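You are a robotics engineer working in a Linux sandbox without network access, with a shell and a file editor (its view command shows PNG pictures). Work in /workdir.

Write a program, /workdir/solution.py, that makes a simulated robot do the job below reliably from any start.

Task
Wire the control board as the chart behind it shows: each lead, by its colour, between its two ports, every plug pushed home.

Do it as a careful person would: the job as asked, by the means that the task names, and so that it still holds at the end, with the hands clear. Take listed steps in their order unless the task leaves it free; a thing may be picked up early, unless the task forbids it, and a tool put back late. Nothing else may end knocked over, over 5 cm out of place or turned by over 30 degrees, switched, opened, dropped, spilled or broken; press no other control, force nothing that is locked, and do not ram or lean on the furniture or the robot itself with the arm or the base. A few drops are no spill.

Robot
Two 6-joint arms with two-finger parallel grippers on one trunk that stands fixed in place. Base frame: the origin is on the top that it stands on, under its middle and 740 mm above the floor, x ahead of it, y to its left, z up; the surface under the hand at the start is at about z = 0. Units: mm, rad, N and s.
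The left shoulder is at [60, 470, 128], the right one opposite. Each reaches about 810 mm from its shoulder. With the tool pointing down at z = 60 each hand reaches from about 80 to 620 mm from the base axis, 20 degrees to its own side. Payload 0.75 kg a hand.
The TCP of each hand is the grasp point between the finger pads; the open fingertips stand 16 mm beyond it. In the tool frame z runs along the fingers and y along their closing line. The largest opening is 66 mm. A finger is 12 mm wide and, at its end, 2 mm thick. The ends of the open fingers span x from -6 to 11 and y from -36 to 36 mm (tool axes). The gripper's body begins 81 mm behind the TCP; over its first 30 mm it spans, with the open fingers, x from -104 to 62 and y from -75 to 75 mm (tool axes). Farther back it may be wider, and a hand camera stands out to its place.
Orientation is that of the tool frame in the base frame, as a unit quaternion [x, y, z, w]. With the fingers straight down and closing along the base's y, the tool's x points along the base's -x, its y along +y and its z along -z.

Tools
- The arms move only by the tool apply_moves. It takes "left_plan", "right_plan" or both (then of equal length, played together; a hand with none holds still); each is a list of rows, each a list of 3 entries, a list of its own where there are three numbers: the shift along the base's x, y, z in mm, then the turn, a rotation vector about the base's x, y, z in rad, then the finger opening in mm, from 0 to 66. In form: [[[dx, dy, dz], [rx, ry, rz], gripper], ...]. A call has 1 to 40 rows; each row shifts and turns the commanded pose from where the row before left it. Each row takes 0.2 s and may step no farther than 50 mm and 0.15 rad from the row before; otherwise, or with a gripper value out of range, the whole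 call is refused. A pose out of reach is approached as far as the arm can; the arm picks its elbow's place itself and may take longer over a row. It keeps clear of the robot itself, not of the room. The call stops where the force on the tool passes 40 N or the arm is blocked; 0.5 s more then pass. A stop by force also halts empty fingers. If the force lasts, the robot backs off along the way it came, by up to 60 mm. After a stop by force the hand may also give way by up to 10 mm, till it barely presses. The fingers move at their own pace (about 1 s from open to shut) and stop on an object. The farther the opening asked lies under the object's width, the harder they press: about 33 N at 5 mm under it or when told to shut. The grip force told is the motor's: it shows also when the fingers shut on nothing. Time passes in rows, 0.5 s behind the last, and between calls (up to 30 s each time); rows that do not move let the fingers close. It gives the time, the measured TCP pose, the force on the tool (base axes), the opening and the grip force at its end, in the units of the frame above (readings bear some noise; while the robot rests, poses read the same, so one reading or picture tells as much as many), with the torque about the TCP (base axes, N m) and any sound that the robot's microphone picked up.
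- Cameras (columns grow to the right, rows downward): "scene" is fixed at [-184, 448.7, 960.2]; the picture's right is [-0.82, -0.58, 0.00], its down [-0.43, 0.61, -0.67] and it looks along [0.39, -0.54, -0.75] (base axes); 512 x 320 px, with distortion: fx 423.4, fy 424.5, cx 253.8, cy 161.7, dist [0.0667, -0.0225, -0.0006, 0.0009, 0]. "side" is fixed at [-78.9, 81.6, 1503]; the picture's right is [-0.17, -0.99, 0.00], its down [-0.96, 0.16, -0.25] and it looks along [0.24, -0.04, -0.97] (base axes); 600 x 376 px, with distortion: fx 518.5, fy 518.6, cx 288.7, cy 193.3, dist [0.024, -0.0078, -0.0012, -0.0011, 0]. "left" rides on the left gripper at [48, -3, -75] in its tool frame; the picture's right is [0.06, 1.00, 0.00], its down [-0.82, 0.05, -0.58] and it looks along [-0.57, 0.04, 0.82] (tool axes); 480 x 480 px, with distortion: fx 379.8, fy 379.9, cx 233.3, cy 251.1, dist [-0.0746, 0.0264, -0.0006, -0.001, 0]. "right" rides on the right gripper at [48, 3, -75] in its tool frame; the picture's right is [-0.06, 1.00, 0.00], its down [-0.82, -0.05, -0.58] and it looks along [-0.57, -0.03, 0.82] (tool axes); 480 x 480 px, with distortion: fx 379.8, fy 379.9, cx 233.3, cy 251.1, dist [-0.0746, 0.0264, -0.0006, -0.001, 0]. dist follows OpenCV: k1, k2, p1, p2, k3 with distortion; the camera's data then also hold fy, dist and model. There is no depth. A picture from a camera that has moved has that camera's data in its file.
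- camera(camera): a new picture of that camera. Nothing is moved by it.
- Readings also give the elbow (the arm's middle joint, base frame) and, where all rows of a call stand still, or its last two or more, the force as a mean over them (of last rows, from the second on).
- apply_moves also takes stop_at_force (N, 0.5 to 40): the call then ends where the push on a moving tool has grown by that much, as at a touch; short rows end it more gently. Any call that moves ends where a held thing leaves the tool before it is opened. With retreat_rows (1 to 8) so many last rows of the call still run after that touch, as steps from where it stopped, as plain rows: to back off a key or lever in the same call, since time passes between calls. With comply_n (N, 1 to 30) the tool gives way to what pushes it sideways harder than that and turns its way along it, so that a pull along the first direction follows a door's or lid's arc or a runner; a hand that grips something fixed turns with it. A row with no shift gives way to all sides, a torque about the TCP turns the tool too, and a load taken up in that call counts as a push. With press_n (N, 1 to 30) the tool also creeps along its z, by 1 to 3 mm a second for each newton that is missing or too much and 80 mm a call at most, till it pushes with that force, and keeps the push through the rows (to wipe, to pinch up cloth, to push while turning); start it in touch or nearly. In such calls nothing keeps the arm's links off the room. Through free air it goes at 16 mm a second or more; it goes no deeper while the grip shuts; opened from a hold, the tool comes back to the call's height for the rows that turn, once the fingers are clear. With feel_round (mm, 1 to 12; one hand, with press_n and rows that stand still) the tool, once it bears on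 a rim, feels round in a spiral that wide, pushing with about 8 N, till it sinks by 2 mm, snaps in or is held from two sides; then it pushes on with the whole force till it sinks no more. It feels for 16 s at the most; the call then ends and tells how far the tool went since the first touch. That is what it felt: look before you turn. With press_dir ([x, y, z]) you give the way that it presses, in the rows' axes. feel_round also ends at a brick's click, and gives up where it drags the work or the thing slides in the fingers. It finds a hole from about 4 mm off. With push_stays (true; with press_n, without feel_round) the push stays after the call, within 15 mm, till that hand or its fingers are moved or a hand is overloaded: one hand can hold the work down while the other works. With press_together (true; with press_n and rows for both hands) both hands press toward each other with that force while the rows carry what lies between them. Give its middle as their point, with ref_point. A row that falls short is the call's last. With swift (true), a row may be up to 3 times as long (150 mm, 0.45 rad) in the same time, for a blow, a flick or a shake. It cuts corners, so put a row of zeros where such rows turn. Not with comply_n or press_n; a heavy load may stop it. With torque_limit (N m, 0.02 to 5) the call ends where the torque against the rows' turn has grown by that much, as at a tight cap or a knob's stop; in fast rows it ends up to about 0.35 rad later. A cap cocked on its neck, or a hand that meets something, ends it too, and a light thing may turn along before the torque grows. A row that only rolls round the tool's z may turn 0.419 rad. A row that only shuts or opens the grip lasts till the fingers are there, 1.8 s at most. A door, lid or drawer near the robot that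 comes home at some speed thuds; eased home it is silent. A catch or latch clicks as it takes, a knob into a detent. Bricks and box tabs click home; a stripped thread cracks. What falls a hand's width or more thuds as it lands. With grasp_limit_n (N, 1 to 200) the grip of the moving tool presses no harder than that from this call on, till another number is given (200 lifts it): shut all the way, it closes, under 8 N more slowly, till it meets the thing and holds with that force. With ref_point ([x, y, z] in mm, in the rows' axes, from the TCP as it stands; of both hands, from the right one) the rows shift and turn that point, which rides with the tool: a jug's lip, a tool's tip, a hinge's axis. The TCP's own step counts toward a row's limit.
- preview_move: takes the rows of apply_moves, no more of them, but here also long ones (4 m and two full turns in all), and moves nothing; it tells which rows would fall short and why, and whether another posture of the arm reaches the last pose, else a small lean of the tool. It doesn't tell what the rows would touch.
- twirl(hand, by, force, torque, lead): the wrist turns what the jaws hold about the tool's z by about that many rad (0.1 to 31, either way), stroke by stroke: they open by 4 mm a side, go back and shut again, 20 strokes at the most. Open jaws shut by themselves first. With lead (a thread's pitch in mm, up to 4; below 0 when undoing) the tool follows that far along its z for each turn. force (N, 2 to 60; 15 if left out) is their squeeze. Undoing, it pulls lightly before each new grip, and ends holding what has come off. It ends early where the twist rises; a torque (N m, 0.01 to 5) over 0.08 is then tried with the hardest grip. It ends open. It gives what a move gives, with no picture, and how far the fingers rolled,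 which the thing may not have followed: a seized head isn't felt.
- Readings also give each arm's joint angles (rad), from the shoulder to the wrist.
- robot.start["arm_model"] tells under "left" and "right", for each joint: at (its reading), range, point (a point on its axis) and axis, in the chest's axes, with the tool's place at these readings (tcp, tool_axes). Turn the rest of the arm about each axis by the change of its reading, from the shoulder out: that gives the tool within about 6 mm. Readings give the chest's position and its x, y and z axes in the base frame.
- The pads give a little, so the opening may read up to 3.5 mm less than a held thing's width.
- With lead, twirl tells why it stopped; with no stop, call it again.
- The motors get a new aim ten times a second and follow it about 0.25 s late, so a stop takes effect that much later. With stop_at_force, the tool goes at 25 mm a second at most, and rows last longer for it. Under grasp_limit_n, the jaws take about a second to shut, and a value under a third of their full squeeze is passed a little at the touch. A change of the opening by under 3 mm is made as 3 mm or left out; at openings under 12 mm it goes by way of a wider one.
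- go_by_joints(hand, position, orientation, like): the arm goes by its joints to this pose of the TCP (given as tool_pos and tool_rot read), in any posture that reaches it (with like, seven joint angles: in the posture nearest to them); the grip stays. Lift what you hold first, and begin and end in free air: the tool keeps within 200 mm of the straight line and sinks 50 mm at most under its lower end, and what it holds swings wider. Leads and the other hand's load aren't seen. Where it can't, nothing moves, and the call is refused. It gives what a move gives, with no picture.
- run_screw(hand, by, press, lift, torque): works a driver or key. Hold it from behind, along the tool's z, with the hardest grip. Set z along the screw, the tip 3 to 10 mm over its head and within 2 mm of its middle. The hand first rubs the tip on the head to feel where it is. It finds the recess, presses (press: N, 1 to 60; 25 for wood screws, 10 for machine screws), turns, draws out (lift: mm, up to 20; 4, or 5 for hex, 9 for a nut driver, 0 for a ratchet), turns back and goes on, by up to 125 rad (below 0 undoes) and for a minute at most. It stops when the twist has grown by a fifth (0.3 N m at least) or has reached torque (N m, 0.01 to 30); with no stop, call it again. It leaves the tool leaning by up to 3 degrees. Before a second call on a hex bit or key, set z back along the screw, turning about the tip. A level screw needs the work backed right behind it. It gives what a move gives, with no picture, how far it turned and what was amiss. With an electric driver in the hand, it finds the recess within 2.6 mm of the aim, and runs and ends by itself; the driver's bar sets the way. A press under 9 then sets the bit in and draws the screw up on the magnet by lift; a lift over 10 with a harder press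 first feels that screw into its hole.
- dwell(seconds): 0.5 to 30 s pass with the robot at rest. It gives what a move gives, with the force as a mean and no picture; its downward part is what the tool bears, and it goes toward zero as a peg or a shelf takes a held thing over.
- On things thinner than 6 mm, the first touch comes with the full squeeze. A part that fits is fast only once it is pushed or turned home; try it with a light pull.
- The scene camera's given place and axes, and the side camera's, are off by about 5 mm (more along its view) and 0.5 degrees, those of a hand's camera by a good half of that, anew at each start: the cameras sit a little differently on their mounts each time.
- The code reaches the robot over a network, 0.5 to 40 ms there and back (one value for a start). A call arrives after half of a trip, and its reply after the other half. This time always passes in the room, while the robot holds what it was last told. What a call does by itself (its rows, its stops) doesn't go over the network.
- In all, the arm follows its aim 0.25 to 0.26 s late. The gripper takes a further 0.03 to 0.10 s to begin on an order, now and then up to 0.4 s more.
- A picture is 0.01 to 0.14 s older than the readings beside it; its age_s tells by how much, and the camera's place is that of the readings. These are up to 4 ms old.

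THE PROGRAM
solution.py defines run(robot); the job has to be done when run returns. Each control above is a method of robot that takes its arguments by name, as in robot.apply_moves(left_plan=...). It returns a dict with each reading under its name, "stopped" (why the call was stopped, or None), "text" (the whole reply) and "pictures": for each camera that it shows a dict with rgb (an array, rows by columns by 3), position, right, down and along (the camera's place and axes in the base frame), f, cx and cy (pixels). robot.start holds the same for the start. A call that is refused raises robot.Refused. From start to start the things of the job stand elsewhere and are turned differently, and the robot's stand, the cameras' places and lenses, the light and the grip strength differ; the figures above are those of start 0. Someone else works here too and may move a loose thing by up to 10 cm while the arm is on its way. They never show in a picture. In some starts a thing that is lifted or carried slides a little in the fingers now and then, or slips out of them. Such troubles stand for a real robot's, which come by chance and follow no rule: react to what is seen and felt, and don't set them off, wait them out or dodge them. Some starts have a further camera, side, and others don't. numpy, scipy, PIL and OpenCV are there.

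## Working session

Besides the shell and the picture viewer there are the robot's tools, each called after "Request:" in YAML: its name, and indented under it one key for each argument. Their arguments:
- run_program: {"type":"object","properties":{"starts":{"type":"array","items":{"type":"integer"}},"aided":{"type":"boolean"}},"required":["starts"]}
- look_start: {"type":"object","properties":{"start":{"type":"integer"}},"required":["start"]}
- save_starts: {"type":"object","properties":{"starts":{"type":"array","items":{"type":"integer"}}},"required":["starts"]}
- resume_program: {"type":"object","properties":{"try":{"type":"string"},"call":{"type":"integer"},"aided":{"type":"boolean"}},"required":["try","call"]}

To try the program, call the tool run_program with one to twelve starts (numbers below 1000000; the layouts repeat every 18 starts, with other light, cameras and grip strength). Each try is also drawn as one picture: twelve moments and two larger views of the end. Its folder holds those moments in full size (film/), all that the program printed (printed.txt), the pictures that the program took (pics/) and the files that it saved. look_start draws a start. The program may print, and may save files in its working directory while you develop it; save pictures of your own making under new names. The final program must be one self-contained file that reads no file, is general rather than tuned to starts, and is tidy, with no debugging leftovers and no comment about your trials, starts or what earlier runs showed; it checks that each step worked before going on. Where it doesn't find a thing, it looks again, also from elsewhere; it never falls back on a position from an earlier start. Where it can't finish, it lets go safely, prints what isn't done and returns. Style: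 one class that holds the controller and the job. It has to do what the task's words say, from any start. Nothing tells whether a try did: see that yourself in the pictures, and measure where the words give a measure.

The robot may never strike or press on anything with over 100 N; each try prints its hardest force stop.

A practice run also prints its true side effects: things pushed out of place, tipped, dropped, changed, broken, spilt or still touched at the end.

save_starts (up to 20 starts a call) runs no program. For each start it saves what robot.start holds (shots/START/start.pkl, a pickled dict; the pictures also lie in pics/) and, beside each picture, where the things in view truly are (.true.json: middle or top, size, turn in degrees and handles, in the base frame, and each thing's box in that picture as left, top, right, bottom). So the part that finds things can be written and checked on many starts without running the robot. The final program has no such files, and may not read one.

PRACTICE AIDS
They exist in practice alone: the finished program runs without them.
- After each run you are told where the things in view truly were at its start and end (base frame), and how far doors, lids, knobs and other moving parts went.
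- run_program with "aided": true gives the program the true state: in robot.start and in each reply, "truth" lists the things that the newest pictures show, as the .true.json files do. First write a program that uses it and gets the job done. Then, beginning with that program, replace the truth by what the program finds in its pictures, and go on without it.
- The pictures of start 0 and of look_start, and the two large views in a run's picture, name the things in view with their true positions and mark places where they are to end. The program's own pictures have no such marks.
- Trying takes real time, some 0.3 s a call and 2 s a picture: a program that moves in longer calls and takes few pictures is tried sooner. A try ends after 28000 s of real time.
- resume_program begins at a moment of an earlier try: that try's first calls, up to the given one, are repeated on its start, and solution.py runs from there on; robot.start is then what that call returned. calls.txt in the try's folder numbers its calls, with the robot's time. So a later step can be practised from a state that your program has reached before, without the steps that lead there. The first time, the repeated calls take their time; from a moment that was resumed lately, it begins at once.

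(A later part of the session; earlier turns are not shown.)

```bash
cd /workdir && cat src/f_plan.py src/g_job.py
```

```text
    # ------------------------------------------------------------------------ taking stock

    def free_ports(self, colour):
        return [port for port in self.chart[colour] if port not in self.plugged]

    def take_stock(self):
        """Reads the leads and their loose plugs off the map."""
        field = self.bench & self.strip(450, 500)
        self.likes = {colour: (likeness(self.tone, colour) * field).astype(np.float32) for colour in LEADS}
        self.likes["white"] *= ~widened(self.likes["blue"] > 0.5, 2.5)
        for colour, ports in self.chart.items():
            ends, self.loose[colour] = [self.socket(port) for port in ports if port in self.plugged], []
            for plug in spot_plugs(self.likes[colour], LEADS[colour][0]) if len(ends) < 2 else []:
                if not ends or (len(ends) == 1 and 50 < apart(plug, ends[0]) < CABLE + 2 * BODY + 25):
                    ends.append(plug)
                    self.loose[colour].append(plug)

    def extent(self, colour):
        """The cells of the map that a lead with a loose plug covers, and those next to them."""
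        labels = cv2.connectedComponents(np.uint8(widened(self.likes[colour] > 0.4, 10)))[1]
        own = [labels[around(body_middle(plug), 3)].max() for plug in self.loose[colour]]
        return widened(np.isin(labels, own) & (labels > 0), 10)

    def look_for(self, colour):
        """Looks where a lead should be, and ever farther round that, till all its loose plugs are found."""
        near = self.extent(colour) & ~self.stale
        for wanted in (near, widened(near | self.extent(colour) | self.stale, 110), self.strip(400, 480)):
            self.survey(wanted)
            self.take_stock()
            if len(self.loose[colour]) == len(self.free_ports(colour)):
                break

    def loops(self):
        """The cells of the map that the wired leads hang over or enclose."""
        cells = np.zeros(self.bench.shape, np.float32)
        for colour, ports in self.chart.items():
            if not self.free_ports(colour):
                left, right = (PORTS[port][0] for port in ports)
                radius, depth = max((left - right) / 2 + 10, 48), 168 - 0.37 * (left - right)
                ends = map_pixels(apply(self.board(), [(x, (left + right) / 2, 0) for x in (0, radius - depth)]))
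                cv2.line(cells, *np.int32(ends).tolist(), 1.0, int(2 * radius))
        return cells

    def other_leads(self, colour):
        """The cells of the map that are taken by all but this lead."""
        cells = np.max([like for each, like in self.likes.items() if each != colour], 0) > 0.45
        cells &= ~widened(self.likes[colour] > 0.5, 1.5)
        for each, plugs in self.loose.items():
            for plug in plugs:
                nose = apply(plug, (nose_length(each) / 2, 0, 0))
                cells = cells & ~around(nose, 10) if each == colour else cells | around(nose, 6)
        return cells

    def room(self, colour):
        """How far each cell of the map is from all that is in the way of this lead."""
        return room_from(self.other_leads(colour) | ~(self.bench & self.strip(450, 500)))

    def cable(self, colour, plug, length):
        """Points along a lying plug and so much of its cable, one to each STEP."""
        return np.array([*apply(plug, grid(np.arange(-STEP, -BODY, -STEP), [0], [0])),
                         *(T[:3, 3] for T in follow_cable(self.likes[colour], plug, length))])

    def covered(self, colour, points, others):
        """Which of these points of a lead have one of the others lying over them."""
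        above = np.max([read_map(self.likes[each], points) for each in others] + [np.zeros(len(points))], 0) > 0.5
        return above & (read_map(self.likes[colour], points) < 0.4)

    def caught(self, colour, plug):
        """How far behind a plug's front its cable last runs under a wired lead; 0 if it doesn't."""
        points = self.cable(colour, plug, 140)
        middles = (points[1:] + points[:-1]) / 2
        wired = [each for each in self.chart if not self.free_ports(each)]
        under = self.covered(colour, points[1:], wired) | self.covered(colour, middles, wired)
        return STEP * (2 + np.flatnonzero(under).max()) if under.any() else 0

    def urgency(self, colour):
        """Lowest for the lead to go on with: one half wired, else one that lies on top and near the board."""
        if len(self.free_ports(colour)) == 1 or not self.loose[colour]:
            return 0
        points = np.vstack([self.cable(colour, plug, CABLE / 2) for plug in self.loose[colour]])
        covered = self.covered(colour, points, [each for each in self.chart if each != colour and self.free_ports(each)])
        return 40 * min(covered.sum(), 3) - np.mean(apply(inverse(self.board()), points)[:, 0])

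    # ------------------------------------------------------------------------ planning

    def clear_of_board(self, target, width):
        """Whether fingers that open round a thing of this width stay off the modules and the plugs in them."""
        hand = inverse(self.board()) @ target
        flare = apply(hand, grid((-16, 20), np.array([-1, 1]) * (width / 2 + 29.5), [-32]))
        x, y, _ = apply(hand, grid((-8, 4, 16), np.linspace(-1, 1, 7) * (width / 2 + 18), [-12])).T
        return (np.all((flare[:, 0] < -1) | (np.abs(flare[:, 1]) > BOARD_END))
                and not any(np.any((x > -BODY - BOOT) & (np.abs(y - PORTS[port][0]) < 9)) for port in self.plugged))

    def on_bench(self, point):
        return read_map(self.bench.view(np.uint8), point + grid((-12, 12), (-12, 12), [0])).all()

    def cornered(self, point):
        """By how much a place is too near a shoulder for the hands to work there."""
        return max(200 - min(np.linalg.norm(self.arm[hand]["point"][0][:2] - point[:2]) for hand in HANDS), 0)

    def may_lie(self, T):
        """Whether a place is on the open bench before the board."""
        x, y, _ = apply(inverse(self.board()), T[:3, 3])
        return x < -50 and abs(y) < BOARD_END + 40 and T[0, 3] > 70 and self.on_bench(T[:3, 3]) and self.cornered(T[:3, 3]) < 25

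    def can_turn(self, hand, start, end, turn):
        """Whether the arm reaches two poses, and its wrist can turn from one to the other by about so much."""
        first = self.reaches(hand, start)
        last = None if first is None else self.reaches(hand, end)
        if last is None or min(first[2], last[2]) < 0.75:
            return False
        return abs((last[5] - last[0] - first[5] + first[0]) * (1 if hand == "left" else -1) - turn) < np.pi

    def feasible(self, hand, poses):
        """Whether the arm can come down to the first of these poses, go through them all and rise again."""
        poses = [raised(poses[0], 50), *poses, raised(poses[-1], 50)]
        q = self.reaches(hand, poses[0])
        return q is not None and self.route(hand, poses[1:], poses[0], q, 60) is not None

    def other_end(self, colour, plug):
        """The pose of a lead's other plug, and its port if it is plugged in."""
        for port in self.chart[colour]:
            if port in self.plugged:
                return self.socket(port), port
        others = [other for other in self.loose[colour] if other is not plug]
        return others[0] if others else bent(plug, 0, CABLE + BODY), None

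    def turn_home(self, plug, other, port, taken):
        """The turn that points a plug at its port without winding up the cable; taken is the other plug's port."""
        way = wrap(bearing(other[:3, 3], plug[:3, 3]) - self.state[3])
        if taken is not None:
            way = wrap(way - np.pi) + (np.pi if port < taken else -np.pi)
        return -way - wrap(heading(plug) - self.state[3] - way)

    def carriers(self, colour, plug, port, turn):
        """The hands that can take a lying plug and bring it to a port, each with the least slew that it needs."""
        grip, found = usual_grip(colour), []
        for hand in HANDS:
            if self.reaches(hand, self.socket(port) @ grip) is None:
                continue
            for slew in np.array([0, 12, 24]) * np.sign(turn) * DEG:
                target = slewed(plug, slew) @ grip
                if (self.clear_of_board(target, girth(colour)[0])
                        and self.can_turn(hand, target, self.socket(port) @ grip, turn - slew)):
                    found.append((hand, slew))
                    break
        return found

    def awkwardness(self, colour, plug, other, taken, ports, room, loops, weight=1):
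        """What speaks against leaving a loose plug in a place; weight is that of its lying badly for the hands."""
        body = apply(plug, [(0, 0, 0), MIDDLE, (-BODY, 0, 0)])
        cost = 1.5 * max(30 - read_map(room, body).min(), 0) + 100 * read_map(loops, body).max() + 2.5 * self.cornered(body[1])
        turns = {port: self.turn_home(plug, other, port, taken) for port in ports}
        slews = [abs(slew) for port in ports for _, slew in self.carriers(colour, plug, port, turns[port])]
        return cost + 12 * min(map(abs, turns.values())) + weight * min(slews + [50 * DEG]) / DEG + 60 * (not self.may_lie(plug))

    def repeats(self, colour, kind, T, within):
        """How often this kind of thing was tried with a lead at about this place."""
        return sum(each == kind and apart(T, before) < within for each, before in self.tried[colour])

    def hindrance(self, colour, room, target, width, kind):
        """What speaks against a grip: too little room for the fingers, and that it was tried before."""
        clearance = finger_room(room, target, width)
        again = (60 if kind == "shift" else 120) * self.repeats(colour, kind, target, 12)
        return np.inf if clearance < 2.5 else 40 * max(6 - clearance, 0) + again

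    def wirings(self, colour, room, loops):
        """Ways to bring a loose plug to a port, as costs and the arguments of wire()."""
        grip, free = usual_grip(colour), self.free_ports(colour)
        for plug, port in itertools.product(self.loose[colour], free):
            other, taken = self.other_end(colour, plug)
            turn = self.turn_home(plug, other, port, taken)
            hands = self.carriers(colour, plug, port, turn)
            start = np.r_[plug[:2, 3], CARRY]
            end = self.socket(port, nose_length(colour) + 35, CARRY - PORT_Z)[:3, 3]
            aside = apply(inverse(self.board()), start)[1]
            tugs = [apply(self.board(), (x, np.clip(aside + y, -340, 340), CARRY))
                    for x in (-200, -290) for y in (-150, -75, 0, 75, 150)] if taken is None else []
            for stops in [[]] + [[tug] for tug in tugs if self.on_bench(tug)] if hands else []:
                points = np.array([start, *stops, end])
                cost = 0.04 * np.linalg.norm(np.diff(points, axis=0), axis=1).sum()
                if taken is None:
                    dragged, tangle = trail([*points, self.socket(port, 40)[:3, 3]], body_middle(other), loops)
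                    tail = hanging(self.socket(port), dragged, 0.87)
                    crossed = np.sin(bearing(other[:3, 3], start) - self.state[3]) * (1 if port == free[1] else -1)
                    cost += tangle + 120 * max(crossed, 0)
                    cost += self.awkwardness(colour, tail, self.socket(port), port, [sum(free) - port], room, loops)
                else:
                    tail = other
                    cost += 60 * read_map(loops, start)[0] + 400 * (self.caught(colour, plug) > 0) + 12 * abs(turn)
                for hand, slew in hands:
                    stations = [flat(*start, heading(plug) + slew)]
                    stations += [T for stop in stops for T in glide(stations[0], stop, 0)]
                    stations += glide(stations[-1], end, turn - slew)
                    stretch = np.linalg.norm(self.arm[hand]["point"][0][:2] - points[[0, -1], :2], axis=1) @ (0.02, 0.05)
                    extra = self.hindrance(colour, room, slewed(plug, slew) @ grip, girth(colour)[0], hand)
                    yield cost + stretch + extra + abs(slew) / DEG, (colour, hand, plug, slew, port, stations, tail)

    def holds_on(self, colour, plug, room, loops):
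        """Ways to take hold of a loose plug or of the cable behind it.

        Gives, by its distance from the plug's front, each hold's pose and size and its grips as cost, pose and hand.
        """
        holds = [(BODY / 2, plug @ pose(shift=MIDDLE), girth(colour))]
        holds += [(BODY + STEP * (k + 1), T, (THICK, THICK))
                  for k, T in enumerate(follow_cable(self.likes[colour], plug, 132)) if k >= 5 and k % 3 == 2]
        found, caught = [], self.caught(colour, plug)
        for back, hold, size in holds:
            grips = []
            for flip, tilt in grid((0, np.pi), (0, 20, -20)):
                grip = flat(0, 0, 0, flip) @ grip_on(size, 5, LEAN, tilt * DEG)
                cost = self.hindrance(colour, room, hold @ grip, size[0], "shift") + abs(tilt) + flip
                cost += 0.4 * back + 1.5 * max(back - 110, 0) + 100 * read_map(loops, hold[:3, 3])[0] + 300 * (back < caught)
                if cost < np.inf and self.clear_of_board(hold @ grip, size[0]):
                    grips += [(cost, grip, hand) for hand in HANDS if self.reaches(hand, hold @ grip) is not None]
            if grips and read_map(self.likes[colour], hold[:3, 3])[0] > 0.4:
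                found.append((back, hold, size, grips))
        return sorted(found, key=lambda each: min(grip[0] for grip in each[3]))[:5]

    def shifts(self, colour, room, loops):
        """Ways to lay a loose plug in a better place, by its body or its cable, as costs and the arguments of shift()."""
        for plug in self.loose[colour]:
            other, taken = self.other_end(colour, plug)
            for back, hold, size, grips in self.holds_on(colour, plug, room, loops):
                for cost, place in places_round(other, CABLE + BODY - back, taken is not None):
                    place = flat(*place[:2, 3], hold[2, 3], heading(place))
                    goal = place @ inverse(hold) @ plug
                    goal = goal if taken is None else hanging(other, goal[:3, 3], 0.95)
                    change = np.linalg.norm(gap(plug, goal) * [1, 1, 1, 70, 70, 70])
                    if change < 25 or not self.may_lie(place) or not self.may_lie(goal):
                        continue
                    cost += 0.05 * change + 60 * read_map(loops, place[:3, 3])[0] + 40 * self.repeats(colour, "goal", goal, 20)
                    cost += self.awkwardness(colour, goal, other, taken, self.free_ports(colour), room, loops, 4 if back < BODY else 1.5)
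                    if taken is None:
                        dragged, tangle = trail([plug[:3, 3], goal[:3, 3]], body_middle(other), loops)
                        cost += tangle + 2.5 * self.cornered(dragged) + 4 * max(back - 80, 0)
                    stations = [raised(hold, LIFT)]
                    stations += glide(stations[0], raised(place, LIFT)[:3, 3], wrap(heading(place) - heading(hold)))
                    for extra, grip, hand in grips:
                        yield cost + extra, (colour, hand, hold, size, grip, stations, goal)

    def can_wire(self, colour, hand, plug, slew, port, stations, _):
        path = [slewed(plug, slew), *stations, self.socket(port, 40), self.socket(port)]
        return self.feasible(hand, [T @ usual_grip(colour) for T in path])

    def can_shift(self, _, hand, hold, size, grip, stations, __):
        place = raised(stations[-1], -LIFT)
        return (self.clear_of_board(place @ grip, size[0])
                and self.can_turn(hand, hold @ grip, place @ grip, wrap(heading(place) - heading(hold)))
                and self.feasible(hand, [T @ grip for T in [hold, *stations, place]]))

    def cheapest(self, ways, possible):
        """The cheapest of the ways that the arms can go, as its cost and arguments."""
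        ways = sorted((way for way in ways if way[0] < np.inf), key=lambda way: way[0])
        return next((way for way in ways if possible(*way[1])), (np.inf, None))

    # ------------------------------------------------------------------------ the job

    def wire(self, colour, hand, plug, slew, port, stations, tail):
        """Takes a plug, carries it to its port and pushes it home."""
        grip = usual_grip(colour)
        self.tried[colour].append((hand, slewed(plug, slew) @ grip))
        view = self.hover(hand, slewed(plug, slew) @ grip)
        if view is None:
            return
        self.take_stock()
        plug = next((T for T in self.loose[colour] if apart(T, plug) < 25 and T[:, 0] @ plug[:, 0] > 0.9), plug)
        seen = self.see_lying(view, colour, plug, 5)
        if seen is None or finger_room(self.room(colour), slewed(seen, slew) @ grip, girth(colour)[0]) < 2.5:
            say('  not takeable', seen is None)  #D
            return
        held = self.pick(hand, colour, seen, slew)
        stations = [T @ grip for T in [raised(slewed(lying(seen, colour), slew), 3), *stations]]
        if held is None or not sits_well(held, colour):
            self.tried[colour].append((HANDS[hand == "left"], stations[0]))
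            self.put_back(hand, stations[:1])
            return
        self.stale |= self.extent(colour)
        if self.go(hand, *stations[1:]) and self.insert(hand, colour, held, port):
            self.let_go(hand)
            self.plugged[port] = colour
            self.stale |= around(body_middle(tail), 60) | around(self.socket(port, 90)[:3, 3], 40)
            self.secure(hand, port)
        else:
            self.put_back(hand, stations)

    def shift(self, colour, hand, hold, size, grip, stations, goal):
        """Takes a lead by a plug or by its cable, and lays that end down elsewhere."""
        self.tried[colour] += [("shift", hold @ grip), ("goal", goal)]
        if self.hover(hand, hold @ grip) is None:
            return
        self.take_stock()
        across = np.arange(-size[0] / 2 - 8, size[0] / 2 + 8.1, 0.5)
        profile = read_map(self.likes[colour], apply(hold, grid((-4, 0, 4), across, [0]))).reshape(3, -1).mean(0)
        target = hold @ pose(shift=(0, profile @ across / max(profile.sum(), 1), 0)) @ grip
        if profile.sum() < size[0] or finger_room(self.room(colour), target, size[0]) < 2.5:
            say('  no cable', profile.sum())  #D
            return
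        self.grip[hand] = size[0] + 9
        if all(self.settle(hand, raised(target, over), tries) for over, tries in ((18, 1), (7, 1), (0, 3))):
            opening = self.set_grip(hand, 0)
            say('  pinched', opening)  #D
            if opening < 1.2:
                self.set_grip(hand, size[0] + 9)
                self.settle(hand, raised(target, -2), 2)
                opening = self.set_grip(hand, 0)
                say('  pinched', opening)  #D
            if opening < size[0] + 2:
                self.stale |= self.extent(colour) | around(goal[:3, 3], 60)
                stations = [T @ grip for T in stations]
                if not self.go(hand, *stations, pace=18):
                    self.put_back(hand, [raised(target, 3), *stations])
                    return
                for over in (15, 1.5 if size[0] > THICK else 6):
                    self.settle(hand, raised(stations[-1], over - LIFT), 1)
        self.let_go(hand)

    def advance(self, colour, may_shift):
        """One step on with a lead: a plug into its port if that can well be done, else into a better place."""
        self.look_for(colour)
        room, loops = self.room(colour), self.loops()
        say('LEAD', colour, [degs(offset(inverse(self.board()) @ T))[[0, 1, 5]] for T in self.loose[colour]], 't', self.reply['t']); dump(self)  #D
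        cost, wiring = self.cheapest(self.wirings(colour, room, loops), self.can_wire)
        if may_shift and cost > DETOUR + 30:
            other_cost, shifting = self.cheapest(self.shifts(colour, room, loops), self.can_shift)
            if other_cost + DETOUR < cost:
                say(' SHIFT', round(other_cost), shifting[1], shifting[3][0], cost, apply(inverse(self.board()), [shifting[2][:3, 3], shifting[5][-1][:3, 3], shifting[6][:3, 3]])[:, :2].ravel(), np.degrees(heading(shifting[6])))  #D
                self.shift(*shifting)
                return
        if cost < (np.inf if may_shift else 2 * DETOUR):
            say(' WIRE', round(cost), wiring[1], wiring[4], round(wiring[3] / DEG), apply(inverse(self.board()), [T[:3, 3] for T in [wiring[2]] + wiring[5][4:-4] + [wiring[6]]])[:, :2].ravel())  #D
            self.wire(*wiring)
        else: say(' NO WAY')  #D

    def wire_all(self):
        """Works on each open lead in turn; one that makes no headway waits till the others have had theirs."""
        turns = dict.fromkeys(self.chart, 0)
        while waiting := [colour for colour in self.chart if self.free_ports(colour) and turns[colour] < 3]:
            self.survey(self.stale)
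            self.take_stock()
            for colour in waiting:
                if not self.loose[colour]:
                    self.look_for(colour)
            say('ORDER', {c: round(self.urgency(c)) for c in waiting})  #D
            colour = min(waiting, key=lambda each: (turns[each], self.urgency(each)))
            turns[colour] += 1
            for free in (2, 1):
                for steps_left in (3, 2, 1, 0):
                    if len(self.free_ports(colour)) == free:
                        self.advance(colour, steps_left > 0)
                    if self.popped:
                        self.check_all()

    def check_all(self):
        """Looks at each plug once more and pushes home what has come loose; gives the leads that aren't done."""
        home, popped, before = set(), self.popped, (self.snaps, len(self.plugged))
        self.popped = False
        for port in sorted(self.plugged):
            hand = self.nearer_hand(self.socket(port)[:3, 3])
            if self.travel(hand, raised(self.socket(port) @ usual_grip(self.plugged[port]), 45), 90, 0) and self.secure(hand, port):
                home.add(port)
        if self.popped or (popped and before == (self.snaps, len(self.plugged))):
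            self.latched.clear()
        return [colour for colour, ports in self.chart.items() if not set(ports) <= home & self.latched]

    def prepare(self):
        """Finds the board, calibrates the arms and reads the chart; gives what went wrong, if anything."""
        for hand in HANDS:
            self.park(hand)
        first = self.find_board()
        if first is None:
            return "the board wasn't found"
        for hand in (first, HANDS[first == "left"]):
            if not self.calibrate(hand) and not self.calibrate(hand):
                return f"the {hand} hand's camera couldn't make out the board"
        self.lay_out_bench()
        return None if self.read_chart() else "the chart couldn't be read"

    def run(self):
        trouble = self.prepare()
        if trouble is None:
            self.survey(self.strip(330, 420))
            for _ in range(3):
                self.wire_all()
                undone = self.check_all()
                if not undone:
                    break
            else:
                trouble = "leads not wired or not home: " + ", ".join(undone)
        for hand in (self.busy, HANDS[self.busy == "left"]):
            self.let_go(hand)
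            self.park(hand)
        print("All leads are wired." if trouble is None else "Not done: " + trouble)
```

```bash
cd /workdir && cat src/e_hand.py
```

```text
    # ------------------------------------------------------------------------ seeing a plug from close by

    def see_lying(self, view, colour, plug, doubt):
        """A lying plug's pose from a close picture, or None; doubt is how far it may be from where it was."""
        height = girth(colour)[1]
        expected = inverse(view["eye"]) @ plug
        steps = np.linspace(-1, 1, 11)
        guess, _ = search_plug(view, expected, colour, grid([0], [0], steps[1::2] * 2 * doubt * DEG),
                               grid(np.linspace(-2, 2, 21) * doubt, steps * doubt * 0.6, [0]))
        loose, share = fit_plug(view, guess, colour, spread(3, 3, 4, 8, 6, 4), guess)
        seen = view["eye"] @ loose
        middle, eye = body_middle(seen), view["eye"][:3, 3]
        say('   lying', round(share, 2), np.r_[middle[2] - height / 2, np.degrees(np.arcsin(seen[2, :2]))], (inverse(plug) @ seen)[:2, 3]); note(plug=loose, col=colour, stage='lying')  #D
        if abs(middle[2] - height / 2) < 2.5 and abs(seen[2, 0]) < 0.08:
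            middle = eye + (middle - eye) * (eye[2] - height / 2) / (eye[2] - middle[2])
            level = inverse(view["eye"]) @ flat(*middle, heading(seen)) @ pose(shift=-MIDDLE)
            seen = view["eye"] @ fit_plug(view, level, colour, spread(3, 3, 0.3, 0.3, 0.3, 4), level)[0]
        return seen if share > 0.45 else None

    def see_held(self, view, colour, held):
        """The held plug's pose in the hand's frame, or None where the picture doesn't show it there."""
        mount = self.mount[view["hand"]]
        expected = inverse(mount) @ held
        guess, _ = search_plug(view, expected, colour, grid([0], np.arange(-16, 17, 2) * DEG, [0]),
                               grid([-1, 0, 1], [0], [-0.5, 0, 0.5]))
        seen, share = fit_plug(view, expected, colour, about_pads(spread(1, 0.3, 0.4, 0.7, 5, 0.7)), guess)
        if share < 0.75:
            guess, _ = search_plug(view, expected, colour, grid([0], np.arange(-36, 37, 4) * DEG, [0]),
                                   grid(np.arange(-10, 10.1, 0.8), [0], np.arange(-7, 4.1, 1.2)))
            slipped, more = fit_plug(view, guess, colour, spread(3, 0.3, 2, 0.7, 5, 0.7), guess)
            slip = offset(inverse(expected) @ slipped)
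            if more > share + 0.1 + 0.02 * np.linalg.norm(slip[:3]) + 0.01 * abs(slip[4]) / DEG:
                seen, share = slipped, more
        say('   held', round(share, 2), degs(offset(inverse(expected) @ seen))); note(plug=seen, col=colour, stage='held')  #D
        return mount @ seen if share > 0.4 else None

    def see_plugged(self, hand, port):
        """How far the plug in a port stands out from being home, or None where there is no such plug."""
        colour, best = self.plugged[port], (0.25, None)
        for aside in (0, 20, -20):
            self.grip[hand] = 30
            target = raised(self.socket(port) @ flat(0, 0, 0, aside * DEG) @ usual_grip(colour), 45)
            if not self.travel(hand, target, height=0):
                continue
            view = dict(self.snap(hand), plugged=True)
            if not self.register(view) and not self.register(view, coarse=True):
                continue
            expected = inverse(view["eye"]) @ self.socket(port)
            guess, _ = search_plug(view, expected, colour, np.zeros((1, 3)), grid(np.arange(-11, 2, 0.7), *[(-1, 0, 1)] * 2))
            seen, share = fit_plug(view, expected, colour, spread(6, 0.5, 0.3, 1, 1.5, 1.5), guess)
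            if share < 0.3:
                guess, _ = search_plug(view, expected, colour, grid([0], (-8, 0, 8), (-12, -6, 0, 6, 12)) * DEG,
                                       grid(np.arange(-9, 0), np.arange(-4, 4.1), [0]))
                skewed, more = fit_plug(view, guess, colour, spread(2, 1, 1, 6, 3, 3), guess)
                if more > 0.6:
                    seen, share = skewed, more
            say('   plugged', port, round(share, 2), degs(offset(inverse(expected) @ seen))); note(plug=seen, col=colour, stage='plugged')  #D
            if share > best[0]:
                best = (share, -(inverse(expected) @ seen)[0, 3])
            if share > 0.45:
                break
        return best[1]

    # ------------------------------------------------------------------------ taking and putting down

    def hover(self, hand, target):
        """Enters a picture from a little above a grip into the map."""
        self.grip[hand] = 40
        if not self.travel(hand, raised(target, 50), rest=2):
            return None
        view = self.snap(hand)
        self.forget()
        self.chart_bench(view, 1.2)
        return view

    def settle(self, hand, target, tries):
        """Goes to a pose nearby and corrects what friction leaves; False if the hand comes down on something."""
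        for _ in range(tries):
            moved = self.go(hand, target, pace=10, rest=1)
            miss = gap(target, self.hand_pose(hand))[:3]
            if not moved or (miss[2] > 3.2 and self.reply[hand + "_force"][2] > 8):
                say('   blocked', miss, self.reply[hand + '_force'])  #D
                return False
            if np.linalg.norm(miss) < 0.8:
                break
        return True

    def let_go(self, hand):
        """Takes the load off the fingers, opens them and rises."""
        if self.grip[hand] == 0:
            self.follow(hand, [self.q[hand]])
            self.set_grip(hand, 26)
        self.rise(hand, 80)

    def close_on(self, hand, width):
        """Shuts the fingers, and once more if they stop on a plug's edges; says whether they hold it across this width."""
        opening = self.set_grip(hand, 0)
        if width - 0.5 < opening < width + 6:
            self.set_grip(hand, opening + 4)
            opening = self.set_grip(hand, 0)
        say('   gripped', opening)  #D
        return width - 2.7 < opening < width + 1

    def rolled(self, hand, colour):
        """Whether the shut fingers have a square plug by its narrow faces or by its edges."""
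        (width, height), opening = girth(colour), self.reply[hand + "_gripper_width"]
        return width > height and (abs(opening - height + 1.1) < 1.3 or width + 1 < opening < width + 6)

    def tip_over(self, hand, colour, plug):
        """Lifts a loose lead's plug that is held by its narrow faces, rolls it and lets it slide off flat."""
        grip, start = usual_grip(colour), raised(plug, 36)
        roll = 55 * DEG * (-1) ** sum(kind == "rolled" for kind, _ in self.tried[colour])
        places = grid((0, 40, 80, 120), (0, 30, -30, 60, -60, 90, -90), (1, -1))
        for back, yaw, way in sorted(places, key=lambda place: place[0] + abs(place[1]) + 100 * (place[2] < 0)):
            place = pose(shift=-back * self.board()[:3, 0]) @ start @ flat(0, 0, 0, yaw * DEG)
            end = place @ pose((way * roll, 0, 0)) @ grip
            path = [start @ grip, place @ grip, end, end @ pose(shift=(0, 0, -45))]
            x, _, z = apply(inverse(self.board()) @ end, grid((-104, 62), (-75, 75), (-81, -200))).T
            if np.all((x < -45) | (z > TOP + 12)) and self.feasible(hand, path) and self.go(hand, *path[:3], pace=15):
                self.set_grip(hand, 56)
                self.go(hand, path[3], raised(path[1], 50))
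                say('   tipped', round(way * roll / DEG), back, yaw)  #D
                return

    def stretch(self, hand, colour, plug, port):
        """Draws the cable from a port straight by the held plug and lays that down, so that it can untwist."""
        grip, root = usual_grip(colour), self.socket(port) @ flat(-BODY - BOOT, 0, 0, np.pi)
        now = wrap(bearing(root[:3, 3], plug[:3, 3]) - heading(root))
        for swing in sorted(np.arange(-70, 71, 10) * DEG, key=lambda swing: abs(swing - 0.6 * now)):
            slack, taut = (root @ flat(0, 0, 8, swing) @ pose(shift=(CABLE + BOOT + BODY + more, 0, 0)) for more in (-22, 4))
            stations = [flat(*plug[:2, 3], slack[2, 3], heading(plug))]
            stations += glide(stations[0], slack[:3, 3], wrap(heading(slack) - heading(plug)))
            path = [T @ grip for T in [*stations, taut, raised(lying(taut @ pose(shift=(-7, 0, 0)), colour), 8)]]
            if self.on_bench(taut[:3, 3]) and self.feasible(hand, path):
                ok = self.go(hand, *path[:-2], pace=18) and self.go(hand, path[-2], pace=5, rest=2)
                say('   tipped stretch', round(swing / DEG), ok, gap(path[-2], self.hand_pose(hand))[:3], self.reply[hand + '_force'])  #D
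                if ok:
                    self.go(hand, path[-1], pace=10)
                return

    def pick(self, hand, colour, plug, slew):
        """Takes a lying plug by its sides and lifts it; gives its pose in the hand's frame, or None."""
        width = girth(colour)[0]
        self.grip[hand] = width + 9 + 15 * abs(slew)
        for over, tries in ((18, 1), (7, 1), (0, 3)):
            level, pitch = slewed(lying(plug, colour), slew), np.clip(np.arcsin(plug[2, 0]), -18 * DEG, 12 * DEG)
            grip = grip_on(girth(colour), ALONG, LEAN + pitch)
            if abs(pitch) < 6 * DEG or self.reaches(hand, level @ grip) is None:
                grip = usual_grip(colour)
            if not self.settle(hand, raised(level @ grip, over), tries):
                return None
            if over != 7:
                seen = self.see_lying(self.snap(hand), colour, plug, 2.5)
                plug = plug if seen is None else seen
        shift = offset(grip @ inverse(self.hand_pose(hand)) @ slewed(plug, slew)) * [1, 0, 1, 0, 1, 0]
        if not self.close_on(hand, width):
            if self.rolled(hand, colour):
                self.tried[colour].append(("rolled", level))
                self.stale |= self.extent(colour)
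                taken = self.other_end(colour, plug)[1]
                self.tip_over(hand, colour, level) if taken is None else self.stretch(hand, colour, level, taken)
                self.stale |= around(self.hand_pose(hand)[:3, 3], 80)
            return None
        self.go(hand, raised(self.hand_pose(hand), 30), rest=1)
        return self.see_held(self.snap(hand), colour, inverse(grip) @ nudge(shift))

    def put_back(self, hand, stations):
        """Carries what the hand still holds back along the stations, and lets go of it at the first."""
        if self.holds(hand):
            nearest = np.argmin([np.linalg.norm(gap(self.hand_pose(hand), station)[:3]) for station in stations])
            self.go(hand, *stations[nearest::-1])
        self.let_go(hand)

    # ------------------------------------------------------------------------ plugging in

    def socket(self, port, out=0.0, up=0.0):
        """The pose of a plug that is home in a port, or so far before and above that."""
        return self.board() @ pose(shift=(-out, PORTS[port][0], PORT_Z + up))

    def nose_place(self, hand, nose, port):
        """Where a point of the hand is from a port's mouth, in the board's axes, and how the joints shift it."""
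        T, J = forward(self.arm[hand], self.q[hand])
        mouth = inverse(self.socket(port))
        return apply(mouth @ self.hand_pose(hand), nose), mouth[:3, :3] @ (J[:3] + np.cross(J[3:].T, T[:3, :3] @ nose).T)

    def line_up(self, hand, nose, port, place):
        """Short, fine moves of the nose till it is at the mouth; the wrist's joints, which move in jerks, stay as they are."""
        at, J = self.nose_place(hand, nose, port)
        for out, gain in ((2.5, 1.0),) + ((0.3, 0.7),) * 7:
            way = (place - at - [out, 0, 0]) * gain
            way[0] = max(way[0], -1.5)
            self.follow(hand, [self.q[hand] + np.r_[np.linalg.solve(J[:, :3], way), 0, 0, 0]], rest=1)
            at, J = self.nose_place(hand, nose, port)
            say('   crept', 0, at - place)  #D
            if at[0] > -1.3 and np.abs(at - place)[1:].max() < 0.8:
                break

    def push(self, hand, nose, port, length, place):
        """Pushes the nose along the port's axis with a growing force, till it snaps home or proves to be on the face.

        Gives how deep it went.
        """
        unloaded, lag = self.aim[hand] - self.slack[hand] - self.q[hand], self.slack[hand][:3]
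        wrist, lift, snaps = self.aim[hand][3:], 0.0, self.snaps
        at, J = self.nose_place(hand, nose, port)
        for force in range(4, 29, 4):
            lift += 0.5 * (place[2] - at[2]) * (force > 4)
            way = np.clip(length + 0.7 - at[0], 0.5, 2.5), (place[1] - at[1]) * (at[0] < -0.8), place[2] - at[2] + lift
            aim = np.r_[self.q[hand][:3] + unloaded[:3] + lag + np.linalg.solve(J[:, :3], way), wrist]
            aim += J[0] / 1000 * force / STIFFNESS
            free = self.send(hand, [(self.aim[hand] + aim) / 2, aim, aim])
            at, J = self.nose_place(hand, nose, port)
            say('   push', force, at, self.reply[hand + '_force'])  #D
            if free:
                self.slack[hand] = aim - self.q[hand] - unloaded
            if self.snaps > snaps:
                self.latched.add(port)
                return length
            if at[0] < 4 and np.abs(at - place)[1:].max() > 2.3:
                return 0
            if not free or (force >= 8 and at[0] < min(force / 4 - 1.2, 3)) or at[0] > length + 3:
                break
        return at[0]

    def insert(self, hand, colour, held, port):
        """Brings the held plug into a port; False if it sits badly in the fingers or finds no way in."""
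        length = nose_length(colour)
        for aside, up in ((0, 0), (0, 0), (0, 0.9), (0, -0.9), (1, 0), (-1, 0), (0, 1.8), (0, -1.8)):
            if not self.go(hand, self.socket(port, length + 35, 5) @ inverse(held), pace=15, rest=1) and not self.holds(hand):
                return False
            view = self.snap(hand)
            marks = self.register(view) or self.register(view, coarse=True)
            held = self.see_held(view, colour, held)
            if held is None or not sits_well(held, colour):
                return False
            if not marks or not all(self.go(hand, self.socket(port, length + out) @ inverse(held), pace=10, rest=rest)
                                    for out, rest in ((20, 0), (11, 1))):
                continue
            marks = self.register(self.snap(hand))
            say('   marks', marks)  #D
            nose, place = apply(held, (length, 0, 0)), np.array([0, aside, up])
            self.line_up(hand, nose, port, place)
            if self.push(hand, nose, port, length, place) > 3:
                return True
            self.go(hand, self.socket(port, length + 8) @ inverse(held), pace=12)
        return False

    def secure(self, hand, port):
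        """Looks whether the plug in a port is home; if not, or if it wasn't heard to latch, pushes it on."""
        colour = self.plugged[port]
        grip, length = grip_on(girth(colour), ALONG + 2), nose_length(colour)
        for tries_left in (3, 2, 1, 0):
            out = self.see_plugged(hand, port)
            if out is None:
                del self.plugged[port]
                self.latched.discard(port)
                self.stale |= around(self.socket(port, 80)[:3, 3], 100)
                return False
            home = out < 0.8 and port in self.latched
            if home or not tries_left:
                return home
            self.grip[hand] = girth(colour)[0] + 9
            if all(self.settle(hand, raised(self.socket(port, out) @ grip, over), 2) for over in (18, 0)):
                nose = apply(inverse(self.hand_pose(hand)) @ self.socket(port, out), (length, 0, 0))
                self.set_grip(hand, 0)
                if self.push(hand, nose, port, length, np.zeros(3)) > length - 0.5:
                    self.latched.add(port)
            self.let_go(hand)
```

```bash
cd /workdir && cat src/b_plug.py
```

```text
# ---------------------------------------------------------------------------- leads and plugs

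# Each lead's kind of plug, and its hue against the wood (logarithms of red and of blue over green).
LEADS = {"red": ("round", (0.95, 0.15)), "orange": ("round", (0.45, -0.75)), "white": ("flat", (-0.16, 0.36)),
         "blue": ("square", (-0.65, 0.95)), "yellow": ("square", (0.0, -1.2)), "green": ("square", (-1.0, -0.25))}
# A plug's frame lies in its body's front face, x toward the nose. Sizes are along, across, up.
BODY, BOOT, MIDDLE = 29.1, 10.5, np.array([-14.5, 0.0, 0.0])
SHAPES = {"square": {"body": (BODY, 16.0, 13.0), "nose": (11.0, 11.7, 8.0)},
          "flat": {"body": (BODY, 16.0, 12.0), "nose": (7.4, 12.0, 4.5)},
          "round": {"body": (BODY, 13.0, 13.0), "nose": (8.0, 5.5, 5.5)}}
# The cable's length and thickness, and the steps in which it is followed.
CABLE, THICK, STEP = 222.0, 5.0, 4.0
# The fingers' lean and their place behind a plug's front, the height at which it is carried, how
# far off the other plug then trails, and how far a lead is lifted to shift it.
LEAN, ALONG, CARRY, TRAIL, LIFT = 15 * DEG, 18.0, 58.0, 270.0, 42.0
# What the planner charges for shifting a lead before wiring it.
DETOUR = 170.0


def rounded_box(back, front, width, height, bevel):
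    """Points on a box with rounded edges."""
    k = np.arange(400) + 0.5
    x = 1 - k / 200
    ways = np.c_[x, np.sqrt(1 - x * x) * np.cos(k * 2.39996), np.sqrt(1 - x * x) * np.sin(k * 2.39996)]
    return np.sign(ways) * (np.array([front - back, width, height]) / 2 - bevel) + bevel * ways + [(front + back) / 2, 0, 0]


def turned(*profile):
    """Points on a turned part, from places along it and the radii there."""
    return np.array([(x, r * np.cos(a), r * np.sin(a)) for x, r in profile for a in np.arange(0, 360, 7.5) * DEG])


def plug_parts(kind):
    """The body, the boot and the nose."""
    (_, width, height), nose = SHAPES[kind]["body"], SHAPES[kind]["nose"]
    boot = turned((-BODY - BOOT, 2.6), (-BODY, 4.3))
    if kind == "round":
        return (turned((-BODY, 5.2), (1.7 - BODY, 6.25), (-1.1, 6.25), (0, 5.15)), boot,
                turned((-2, 2.75), (nose[0] - 1.5, 2.75), (nose[0] - 0.5, 2.2), (nose[0], 1.4)))
    return rounded_box(-BODY, 0, width, height, 1.85), boot, rounded_box(-2, *nose, 0.3)


PARTS = {kind: plug_parts(kind) for kind in SHAPES}


def likeness(tone, colour):
    """0 on wood and on other colours, 1 on a lead of this colour; tone is the log picture less the wood's."""
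    hue, wanted = tone[..., [0, 2]] - tone[..., 1:2], np.array(LEADS[colour][1], np.float32)
    size = np.linalg.norm(wanted)
    along = hue @ wanted / size
    aside = np.abs(hue @ np.array([-wanted[1], wanted[0]])) / size
    like = np.clip(along / size * 1.5 - 0.15, 0, 1) * np.clip(2 - aside / (0.03 + 0.2 * np.abs(along)), 0, 1)
    if colour == "white":
        return like * np.clip((tone[..., 1] + 0.75) * 4, 0, 1) * np.clip((0.75 - along) * 6, 0, 1)
    return like * np.clip((tone.max(-1) + 1.9) * 3, 0, 1)


def shade(view, colour):
    """A picture of how much each pixel has of a lead's colour, be it lit, shaded or glossy."""
    if colour not in view:
        tone = view["tone"]
        red, blue = tone[..., 0] - tone[..., 1], tone[..., 2] - tone[..., 1]
        lit = np.clip((tone.max(-1) + 1.6) * 3, 0, 1)
        if colour == "white":
            like = np.clip((blue - red) * 3.5, -0.3, 1.3) * np.clip((tone[..., 1] + 1.4) * 3, 0, 1)
        elif colour == "green":
            like = np.clip((-red - 0.08) * 3, 0, 1) * np.clip((0.3 - blue) * 7, 0, 1) * lit
        elif colour == "red":
            like = np.clip((red + 0.6 * np.minimum(blue, 0) - 0.1) * 1.7, 0, 1) * lit
        elif colour == "orange":
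            like = np.clip((red - 0.15) * 5, 0, 1)
        else:
            like = 0
        view[colour] = (like if colour == "white" else np.maximum(like, likeness(tone, colour))).astype(np.float32)
    return view[colour]


def outline(view, T, kind, pitch=4.0):
    """Points on a plug's outline in the picture: place on the plug, pixel, outward direction and part.

    The parts are 0 the body, 1 the boot, 2 the nose and 3 the body's edge before the nose.
    """
    hulls, rows = [], []
    for points in PARTS[kind]:
        pixels = project(view, apply(T, points)).astype(np.float32)
        order = cv2.convexHull(pixels, returnPoints=False)[:, 0]
        hulls.append((points[order], pixels[order]))

    def inside(part, pixel):
        return cv2.pointPolygonTest(hulls[part][1], (float(pixel[0]), float(pixel[1])), True) > -2

    from_behind = inverse(T)[0, 3] < 0
    for part, (points, pixels) in enumerate(hulls[:2] if view.get("plugged") else hulls):
        points, closed = np.vstack([points, points[:1]]), np.vstack([pixels, pixels[:1]])
        steps = np.diff(closed, axis=0)
        run = np.r_[0, np.cumsum(np.linalg.norm(steps, axis=1))]
        for at in np.arange(0.01, run[-1], pitch):
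            k = np.searchsorted(run, at) - 1
            share = (at - run[k]) / (run[k + 1] - run[k])
            point, pixel = points[k] + share * (points[k + 1] - points[k]), closed[k] + share * steps[k]
            at_nose = part == 0 and inside(2, pixel)
            if inside(1 if part == 0 else 0, pixel) or (at_nose and not from_behind):
                continue
            if part == 1 and point[0] < PARTS[kind][1][:, 0].min() + 1:
                continue
            outward = np.array([steps[k, 1], -steps[k, 0]]) / (run[k + 1] - run[k])
            rows.append(np.r_[point, pixel, outward * np.sign(outward @ (pixel - pixels.mean(0))), 3 if at_nose else part])
    return np.array(rows).reshape(-1, 8)


def by_contrast(rows, colour):
    """The points of an outline that show by their contrast alone, not by the lead's colour."""
    return (rows[:, 7] == 2) | ((rows[:, 7] == 3) & (colour == "white"))


def find_outline(view, T, colour, reach):
    """Looks across a plug's outline for the end of its colour; rows as fit() takes them, and the part."""
    rows = outline(view, T, LEADS[colour][0])
    if len(rows) == 0:
        return rows
    points, outward, plain = rows[:, :3], rows[:, 5:7], by_contrast(rows, colour)
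    pixels = project(view, apply(T, points))
    ticks = np.arange(-reach - 4, reach + 4.1, 0.5)
    line = pixels[:, None] + outward[:, None] * ticks[None, :, None]
    like, root = sample(shade(view, colour), line), sample(view["root"], line)
    free = sample(view["free"], line) > 0.99
    slope = np.linalg.norm(root[:, 6:-2] - root[:, 2:-6], axis=-1)
    fall = np.where(plain[:, None], np.minimum(slope * 0.6, 0.7), like[:, :-8] - like[:, 8:]) * (free[:, :-8] & free[:, 8:])
    best = (fall * slope)[:, 4:-4].argmax(1) + 4
    each = np.arange(len(rows))
    around = best[:, None] + np.arange(-3, 4)
    weight = slope[each[:, None], around]
    weight = np.maximum(weight - 0.6 * weight.max(1, keepdims=True), 0) + 1e-6
    place = np.sum(weight * ticks[around + 4], 1) / weight.sum(1)
    good = (fall[each, best] > 0.35) & (np.abs(place) < reach)
    sigma = (0.5 + reach / 4) * np.where(rows[:, 7] == 2, 2.0, 1.0)
    return np.c_[points, pixels + outward * place[:, None], outward, sigma, rows[:, 7]][good]


def search_plug(view, T, colour, turns, shifts):
    """Tries turns about the body's middle and shifts of a plug's pose T; gives the best pose and its score."""
    like, best = shade(view, colour), (-1.0, T)
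    for turn in turns:
        swung = pose(shift=MIDDLE) @ pose(turn) @ pose(shift=-MIDDLE)
        rows = outline(view, T @ swung, LEADS[colour][0], 5.0)
        if len(rows) == 0:
            continue
        pixels = project(view, apply(T, apply(swung, rows[:, :3]) + shifts[:, None]))
        inner, outer = pixels - 2.5 * rows[:, 5:7], pixels + 2.5 * rows[:, 5:7]
        contrast = np.linalg.norm(sample(view["root"], inner) - sample(view["root"], outer), axis=-1)
        fall = np.where(by_contrast(rows, colour), np.minimum(contrast * 0.3, 0.5), sample(like, inner) - sample(like, outer))
        free = np.minimum(sample(view["free"], inner), sample(view["free"], outer)) > 0.99
        score = np.sum(np.clip(fall, -0.3, 0.8) * free, 1) / (free.sum(1) + 0.15 * len(rows))
        if score.max() > best[0]:
            best = (score.max(), T @ pose(shift=shifts[score.argmax()]) @ swung)
    return best[::-1]


def map_pixels(points):
    return np.stack([points[..., 1] - MAP_Y[0], points[..., 0] - MAP_X[0]], -1)


def read_map(image, points):
    return sample(image, map_pixels(np.atleast_2d(points)))


def around(point, radius):
    """The cells of the map near a point."""
    return np.hypot(MAP_X[:, None] - point[0], MAP_Y - point[1]) < radius


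def room_from(cells):
    """How far each cell of the map is from the nearest of these."""
    return cv2.distanceTransform((~cells).astype(np.uint8), cv2.DIST_L2, 5)


def widened(cells, by):
    return room_from(cells) <= by


def grid(*axes):
    return np.stack(np.meshgrid(*axes, indexing="ij"), -1).reshape(-1, len(axes)).astype(float)


def spot_plugs(like, kind):
    """Plugs lying on the map of a lead's colour, best first."""
    (length, width, height), nose = SHAPES[kind]["body"], SHAPES[kind]["nose"][0]
    half, middle = width / 2, np.linspace(3 - length, -3, 6)
    patches = ((1.0, grid(middle, (2 - half, 0, half - 2))),
               (0.35, grid(-length - np.array([4, 8, 12, 16]), (0,))),
               (-0.6, grid(middle, (-half - 5, half + 5))),
               (-0.25, grid(-length - np.array([5, 9]), (-half - 1, half + 1))),
               (-0.2, grid(np.array([3, 6]), (-half, half))),
               (-0.35, grid(nose + np.array([4, 8]), (-2, 0, 2))))
    points = np.vstack([patch for _, patch in patches]) + [length / 2, 0]
    weights = np.concatenate([np.full(len(patch), weight / len(patch)) for weight, patch in patches])
    tried = (points[None] + grid(np.arange(-9, 10, 1.5), np.arange(-3, 3.1, 1.5))[:, None]) @ [1, 1j]
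    yaws = np.arange(0, 360, 6) * DEG
    tried = (tried[None] * np.exp(1j * yaws)[:, None, None]).reshape(-1, len(points))
    yaws = np.repeat(yaws, len(tried) // len(yaws))
    thick = cv2.GaussianBlur(like, (0, 0), 4.0)
    found = []
    for _ in range(14):
        i, j = np.unravel_index(thick.argmax(), thick.shape)
        if thick[i, j] < 0.5:
            break
        cv2.circle(thick, (int(j), int(i)), 14, 0, -1)
        score = sample(like, np.stack([tried.imag + j, tried.real + i], -1)) @ weights
        first = score.argmax()
        for best in (first, np.argmax(score * (np.cos(yaws - yaws[first]) < 0))):
            if score[best] > 0.5:
                front = tried[best, 0] - np.exp(1j * yaws[best]) * ((points[0] - [length / 2, 0]) @ [1, 1j])
                T = flat(MAP_X[i] + front.real, MAP_Y[j] + front.imag, height / 2, yaws[best])
                cable = sum(read_map(like, C[:3, 3])[0] for C in follow_cable(like, T, 64)[3:])
                found.append((score[best] + 0.03 * cable, T))
    plugs = []
    for score, T in sorted(found, key=lambda each: -each[0]):
        if score > 0.85 and all(np.linalg.norm(body_middle(T) - body_middle(other)) > 13 for other in plugs):
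            plugs.append(T)
    return plugs


def body_middle(T):
    return apply(T, MIDDLE)


def follow_cable(like, plug, length=CABLE - 8):
    """Poses along the cable behind a lying plug, one to each STEP, all heading toward the plug."""
    point, way, lost, poses = apply(plug, (-BODY, 0, 0)), heading(plug), 0, []
    turns = np.linspace(-0.5, 0.5, 11)
    while len(poses) < length / STEP and lost < 9:
        back = -np.c_[np.cos(way + turns), np.sin(way + turns), 0 * turns]
        ahead = sample(like, map_pixels(point + back[:, None] * np.array([3, 5, 8, 12, 17])[:, None]))
        best = np.argmax(ahead.mean(1) - 0.2 * np.abs(turns))
        point, way = point + STEP * back[best], way + turns[best]
        lost = 0 if read_map(like, point)[0] > 0.3 else lost + 1
        poses.append(flat(*point[:2], THICK / 2, way))
    return poses[:len(poses) - lost]


def bent(plug, bend, length):
    """Where the cable behind a plug is after so much length, if it lies in an even arc; heading away from the plug."""
    angle = bend * length / CABLE
    chord = length * np.sinc(angle / 2 / np.pi)
    end = apply(plug, (-BODY - chord * np.cos(angle / 2), -chord * np.sin(angle / 2), 0))
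    return flat(*end[:2], THICK / 2, heading(plug) + np.pi + angle)


def places_round(plug, length, fixed):
    """Where the cable may be laid that is held so far behind a plug, each place with a cost; a plug that isn't fixed may be towed."""
    for bend, twist in (grid(np.arange(-140, 141, 10), [0]) if fixed else grid(np.arange(-120, 121, 20), (0, 35, -35))) * DEG:
        slack = length * (0.1 if twist else 0.03) + 8 * fixed
        yield 15 * abs(twist) + 8 * abs(bend), bent(plug, bend, length - slack) @ flat(0, 0, 0, twist)
    for way, tow in grid(np.arange(-45, 46, 9) * DEG, [] if fixed else (70, 140)):
        yield 10, plug @ flat(0, 0, 0, np.pi + way) @ pose(shift=(BODY + length + tow, 0, 0))


def glide(start, place, turn):
    """Level poses from start to a place, turning by so much on the way."""
    return [flat(*(start[:3, 3] + (place - start[:3, 3]) * share), heading(start) + turn * share)
            for share in (0.25, 0.5, 0.75, 1)]


def apart(A, B):
    return np.linalg.norm(A[:2, 3] - B[:2, 3])


def bearing(start, end):
    return np.arctan2(end[1] - start[1], end[0] - start[0])


def fit_plug(view, T, colour, prior, guess):
    """Refines a plug's pose in the camera's frame from a guess, T being the expected pose.

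    Also gives the share of its body's outline that was found.
    """
    z = fit(view, T, prior, lambda T, reach: find_outline(view, T, colour, reach), (5, 3, 2), offset(inverse(T) @ guess),
            0.5 if LEADS[colour][0] == "round" else 0.2)[0]
    T = T @ nudge(z)
    expected, found = outline(view, T, LEADS[colour][0]), find_outline(view, T, colour, 1.5)
    if len(found) == 0:
        return T, 0.0
    ends = expected[:, None, 3:5] + expected[:, None, 5:7] * np.array([-2.0, 2.0])[:, None]
    visible = np.sum((expected[:, 7] % 3 == 0) & (sample(view["free"], ends).min(1) > 0.99))
    return T, np.sum(found[:, 8] % 3 == 0) / max(visible, 12)


def about_pads(doubt):
    """A covariance about the middle of the finger pads, carried over to the plug's frame."""
    lever = np.eye(6)
    lever[2, 4], lever[1, 5] = -12, 12
    return lever @ doubt @ lever.T


def grip_on(size, along, lean=LEAN, tilt=0.0):
    """The hand's pose in the frame of a lying thing of this width and height, the fingertips just off the bench."""
    lowest = 0.7 - size[1] / 2 + abs(np.sin(tilt)) * (size[0] / 2 + 5)
    return pose((tilt, 0, 0), (-along, 0, lowest)) @ downward(lean) @ pose(shift=-FINGER[2])


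def girth(colour):
    return SHAPES[LEADS[colour][0]]["body"][1:]


def lying(plug, colour):
    """A plug's pose if it lay flat on the bench."""
    return flat(*plug[:2, 3], girth(colour)[1] / 2, heading(plug))


def nose_length(colour):
    return SHAPES[LEADS[colour][0]]["nose"][0]


def usual_grip(colour):
    return grip_on(girth(colour), ALONG)


def sits_well(held, colour):
    """Whether a plug that sits so in the fingers can be brought home without their meeting the module."""
    hand = inverse(held)
    heel, tip, root = apply(hand, FINGER[2:])
    foremost = tip[0] + max(root[0] - tip[0], 0) * (TOP - PORT_Z - tip[2]) / (root[2] - tip[2])
    return foremost < 2 and tip[0] > 9 - BODY and heel[2] + tip[2] < -1 and -5 * DEG < np.arcsin(hand[0, 2]) < 40 * DEG


def finger_room(room, hand, width):
    """The least room at and between the fingertips of a hand that is open round a thing of this width."""
    return read_map(room, apply(hand, grid((1, 6, 11), (-width / 2 - 4, 0, width / 2 + 4), [16]))).min()


def slewed(plug, angle):
    """A lying plug's pose after fingers that come askew by an angle have turned it straight."""
    return plug @ flat(5 - ALONG, 0, 0, angle) @ pose(shift=(ALONG - 5, 0, 0))


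def trail(points, tail, loops):
    """Where a lead's far plug is dragged to as the other is carried through the points, and a cost
    for a cable that still runs under a wired loop then, or is hooked round one on the way."""
    under, hooked = True, False
    for point in np.concatenate([np.linspace(a, b, 8) for a, b in zip(points, points[1:])]):
        tail = point + (tail - point) * TRAIL / np.linalg.norm((tail - point)[:2])
        covered = read_map(loops, np.linspace(point, tail, 25)) > 0.5
        under = under and covered.any()
        hooked = hooked or (under and covered[0])
    return tail, 60 * under + 300 * hooked


def hanging(socket, toward, kept):
    """How the loose plug of a half-wired lead comes to lie if it is brought to a point; the cable
    straightens, and keeps only a share of the swing to the side."""
    root = socket @ flat(-BODY - BOOT, 0, 0, np.pi)
    swing = np.clip(kept * wrap(bearing(root[:3, 3], toward) - heading(root)), -1.6, 1.6)
    front = apply(root, (259 - 39 * swing ** 2) * np.array([np.cos(swing), np.sin(swing), 0]))
    return flat(*front[:2], 6.5, heading(root) + 1.55 * swing)
```

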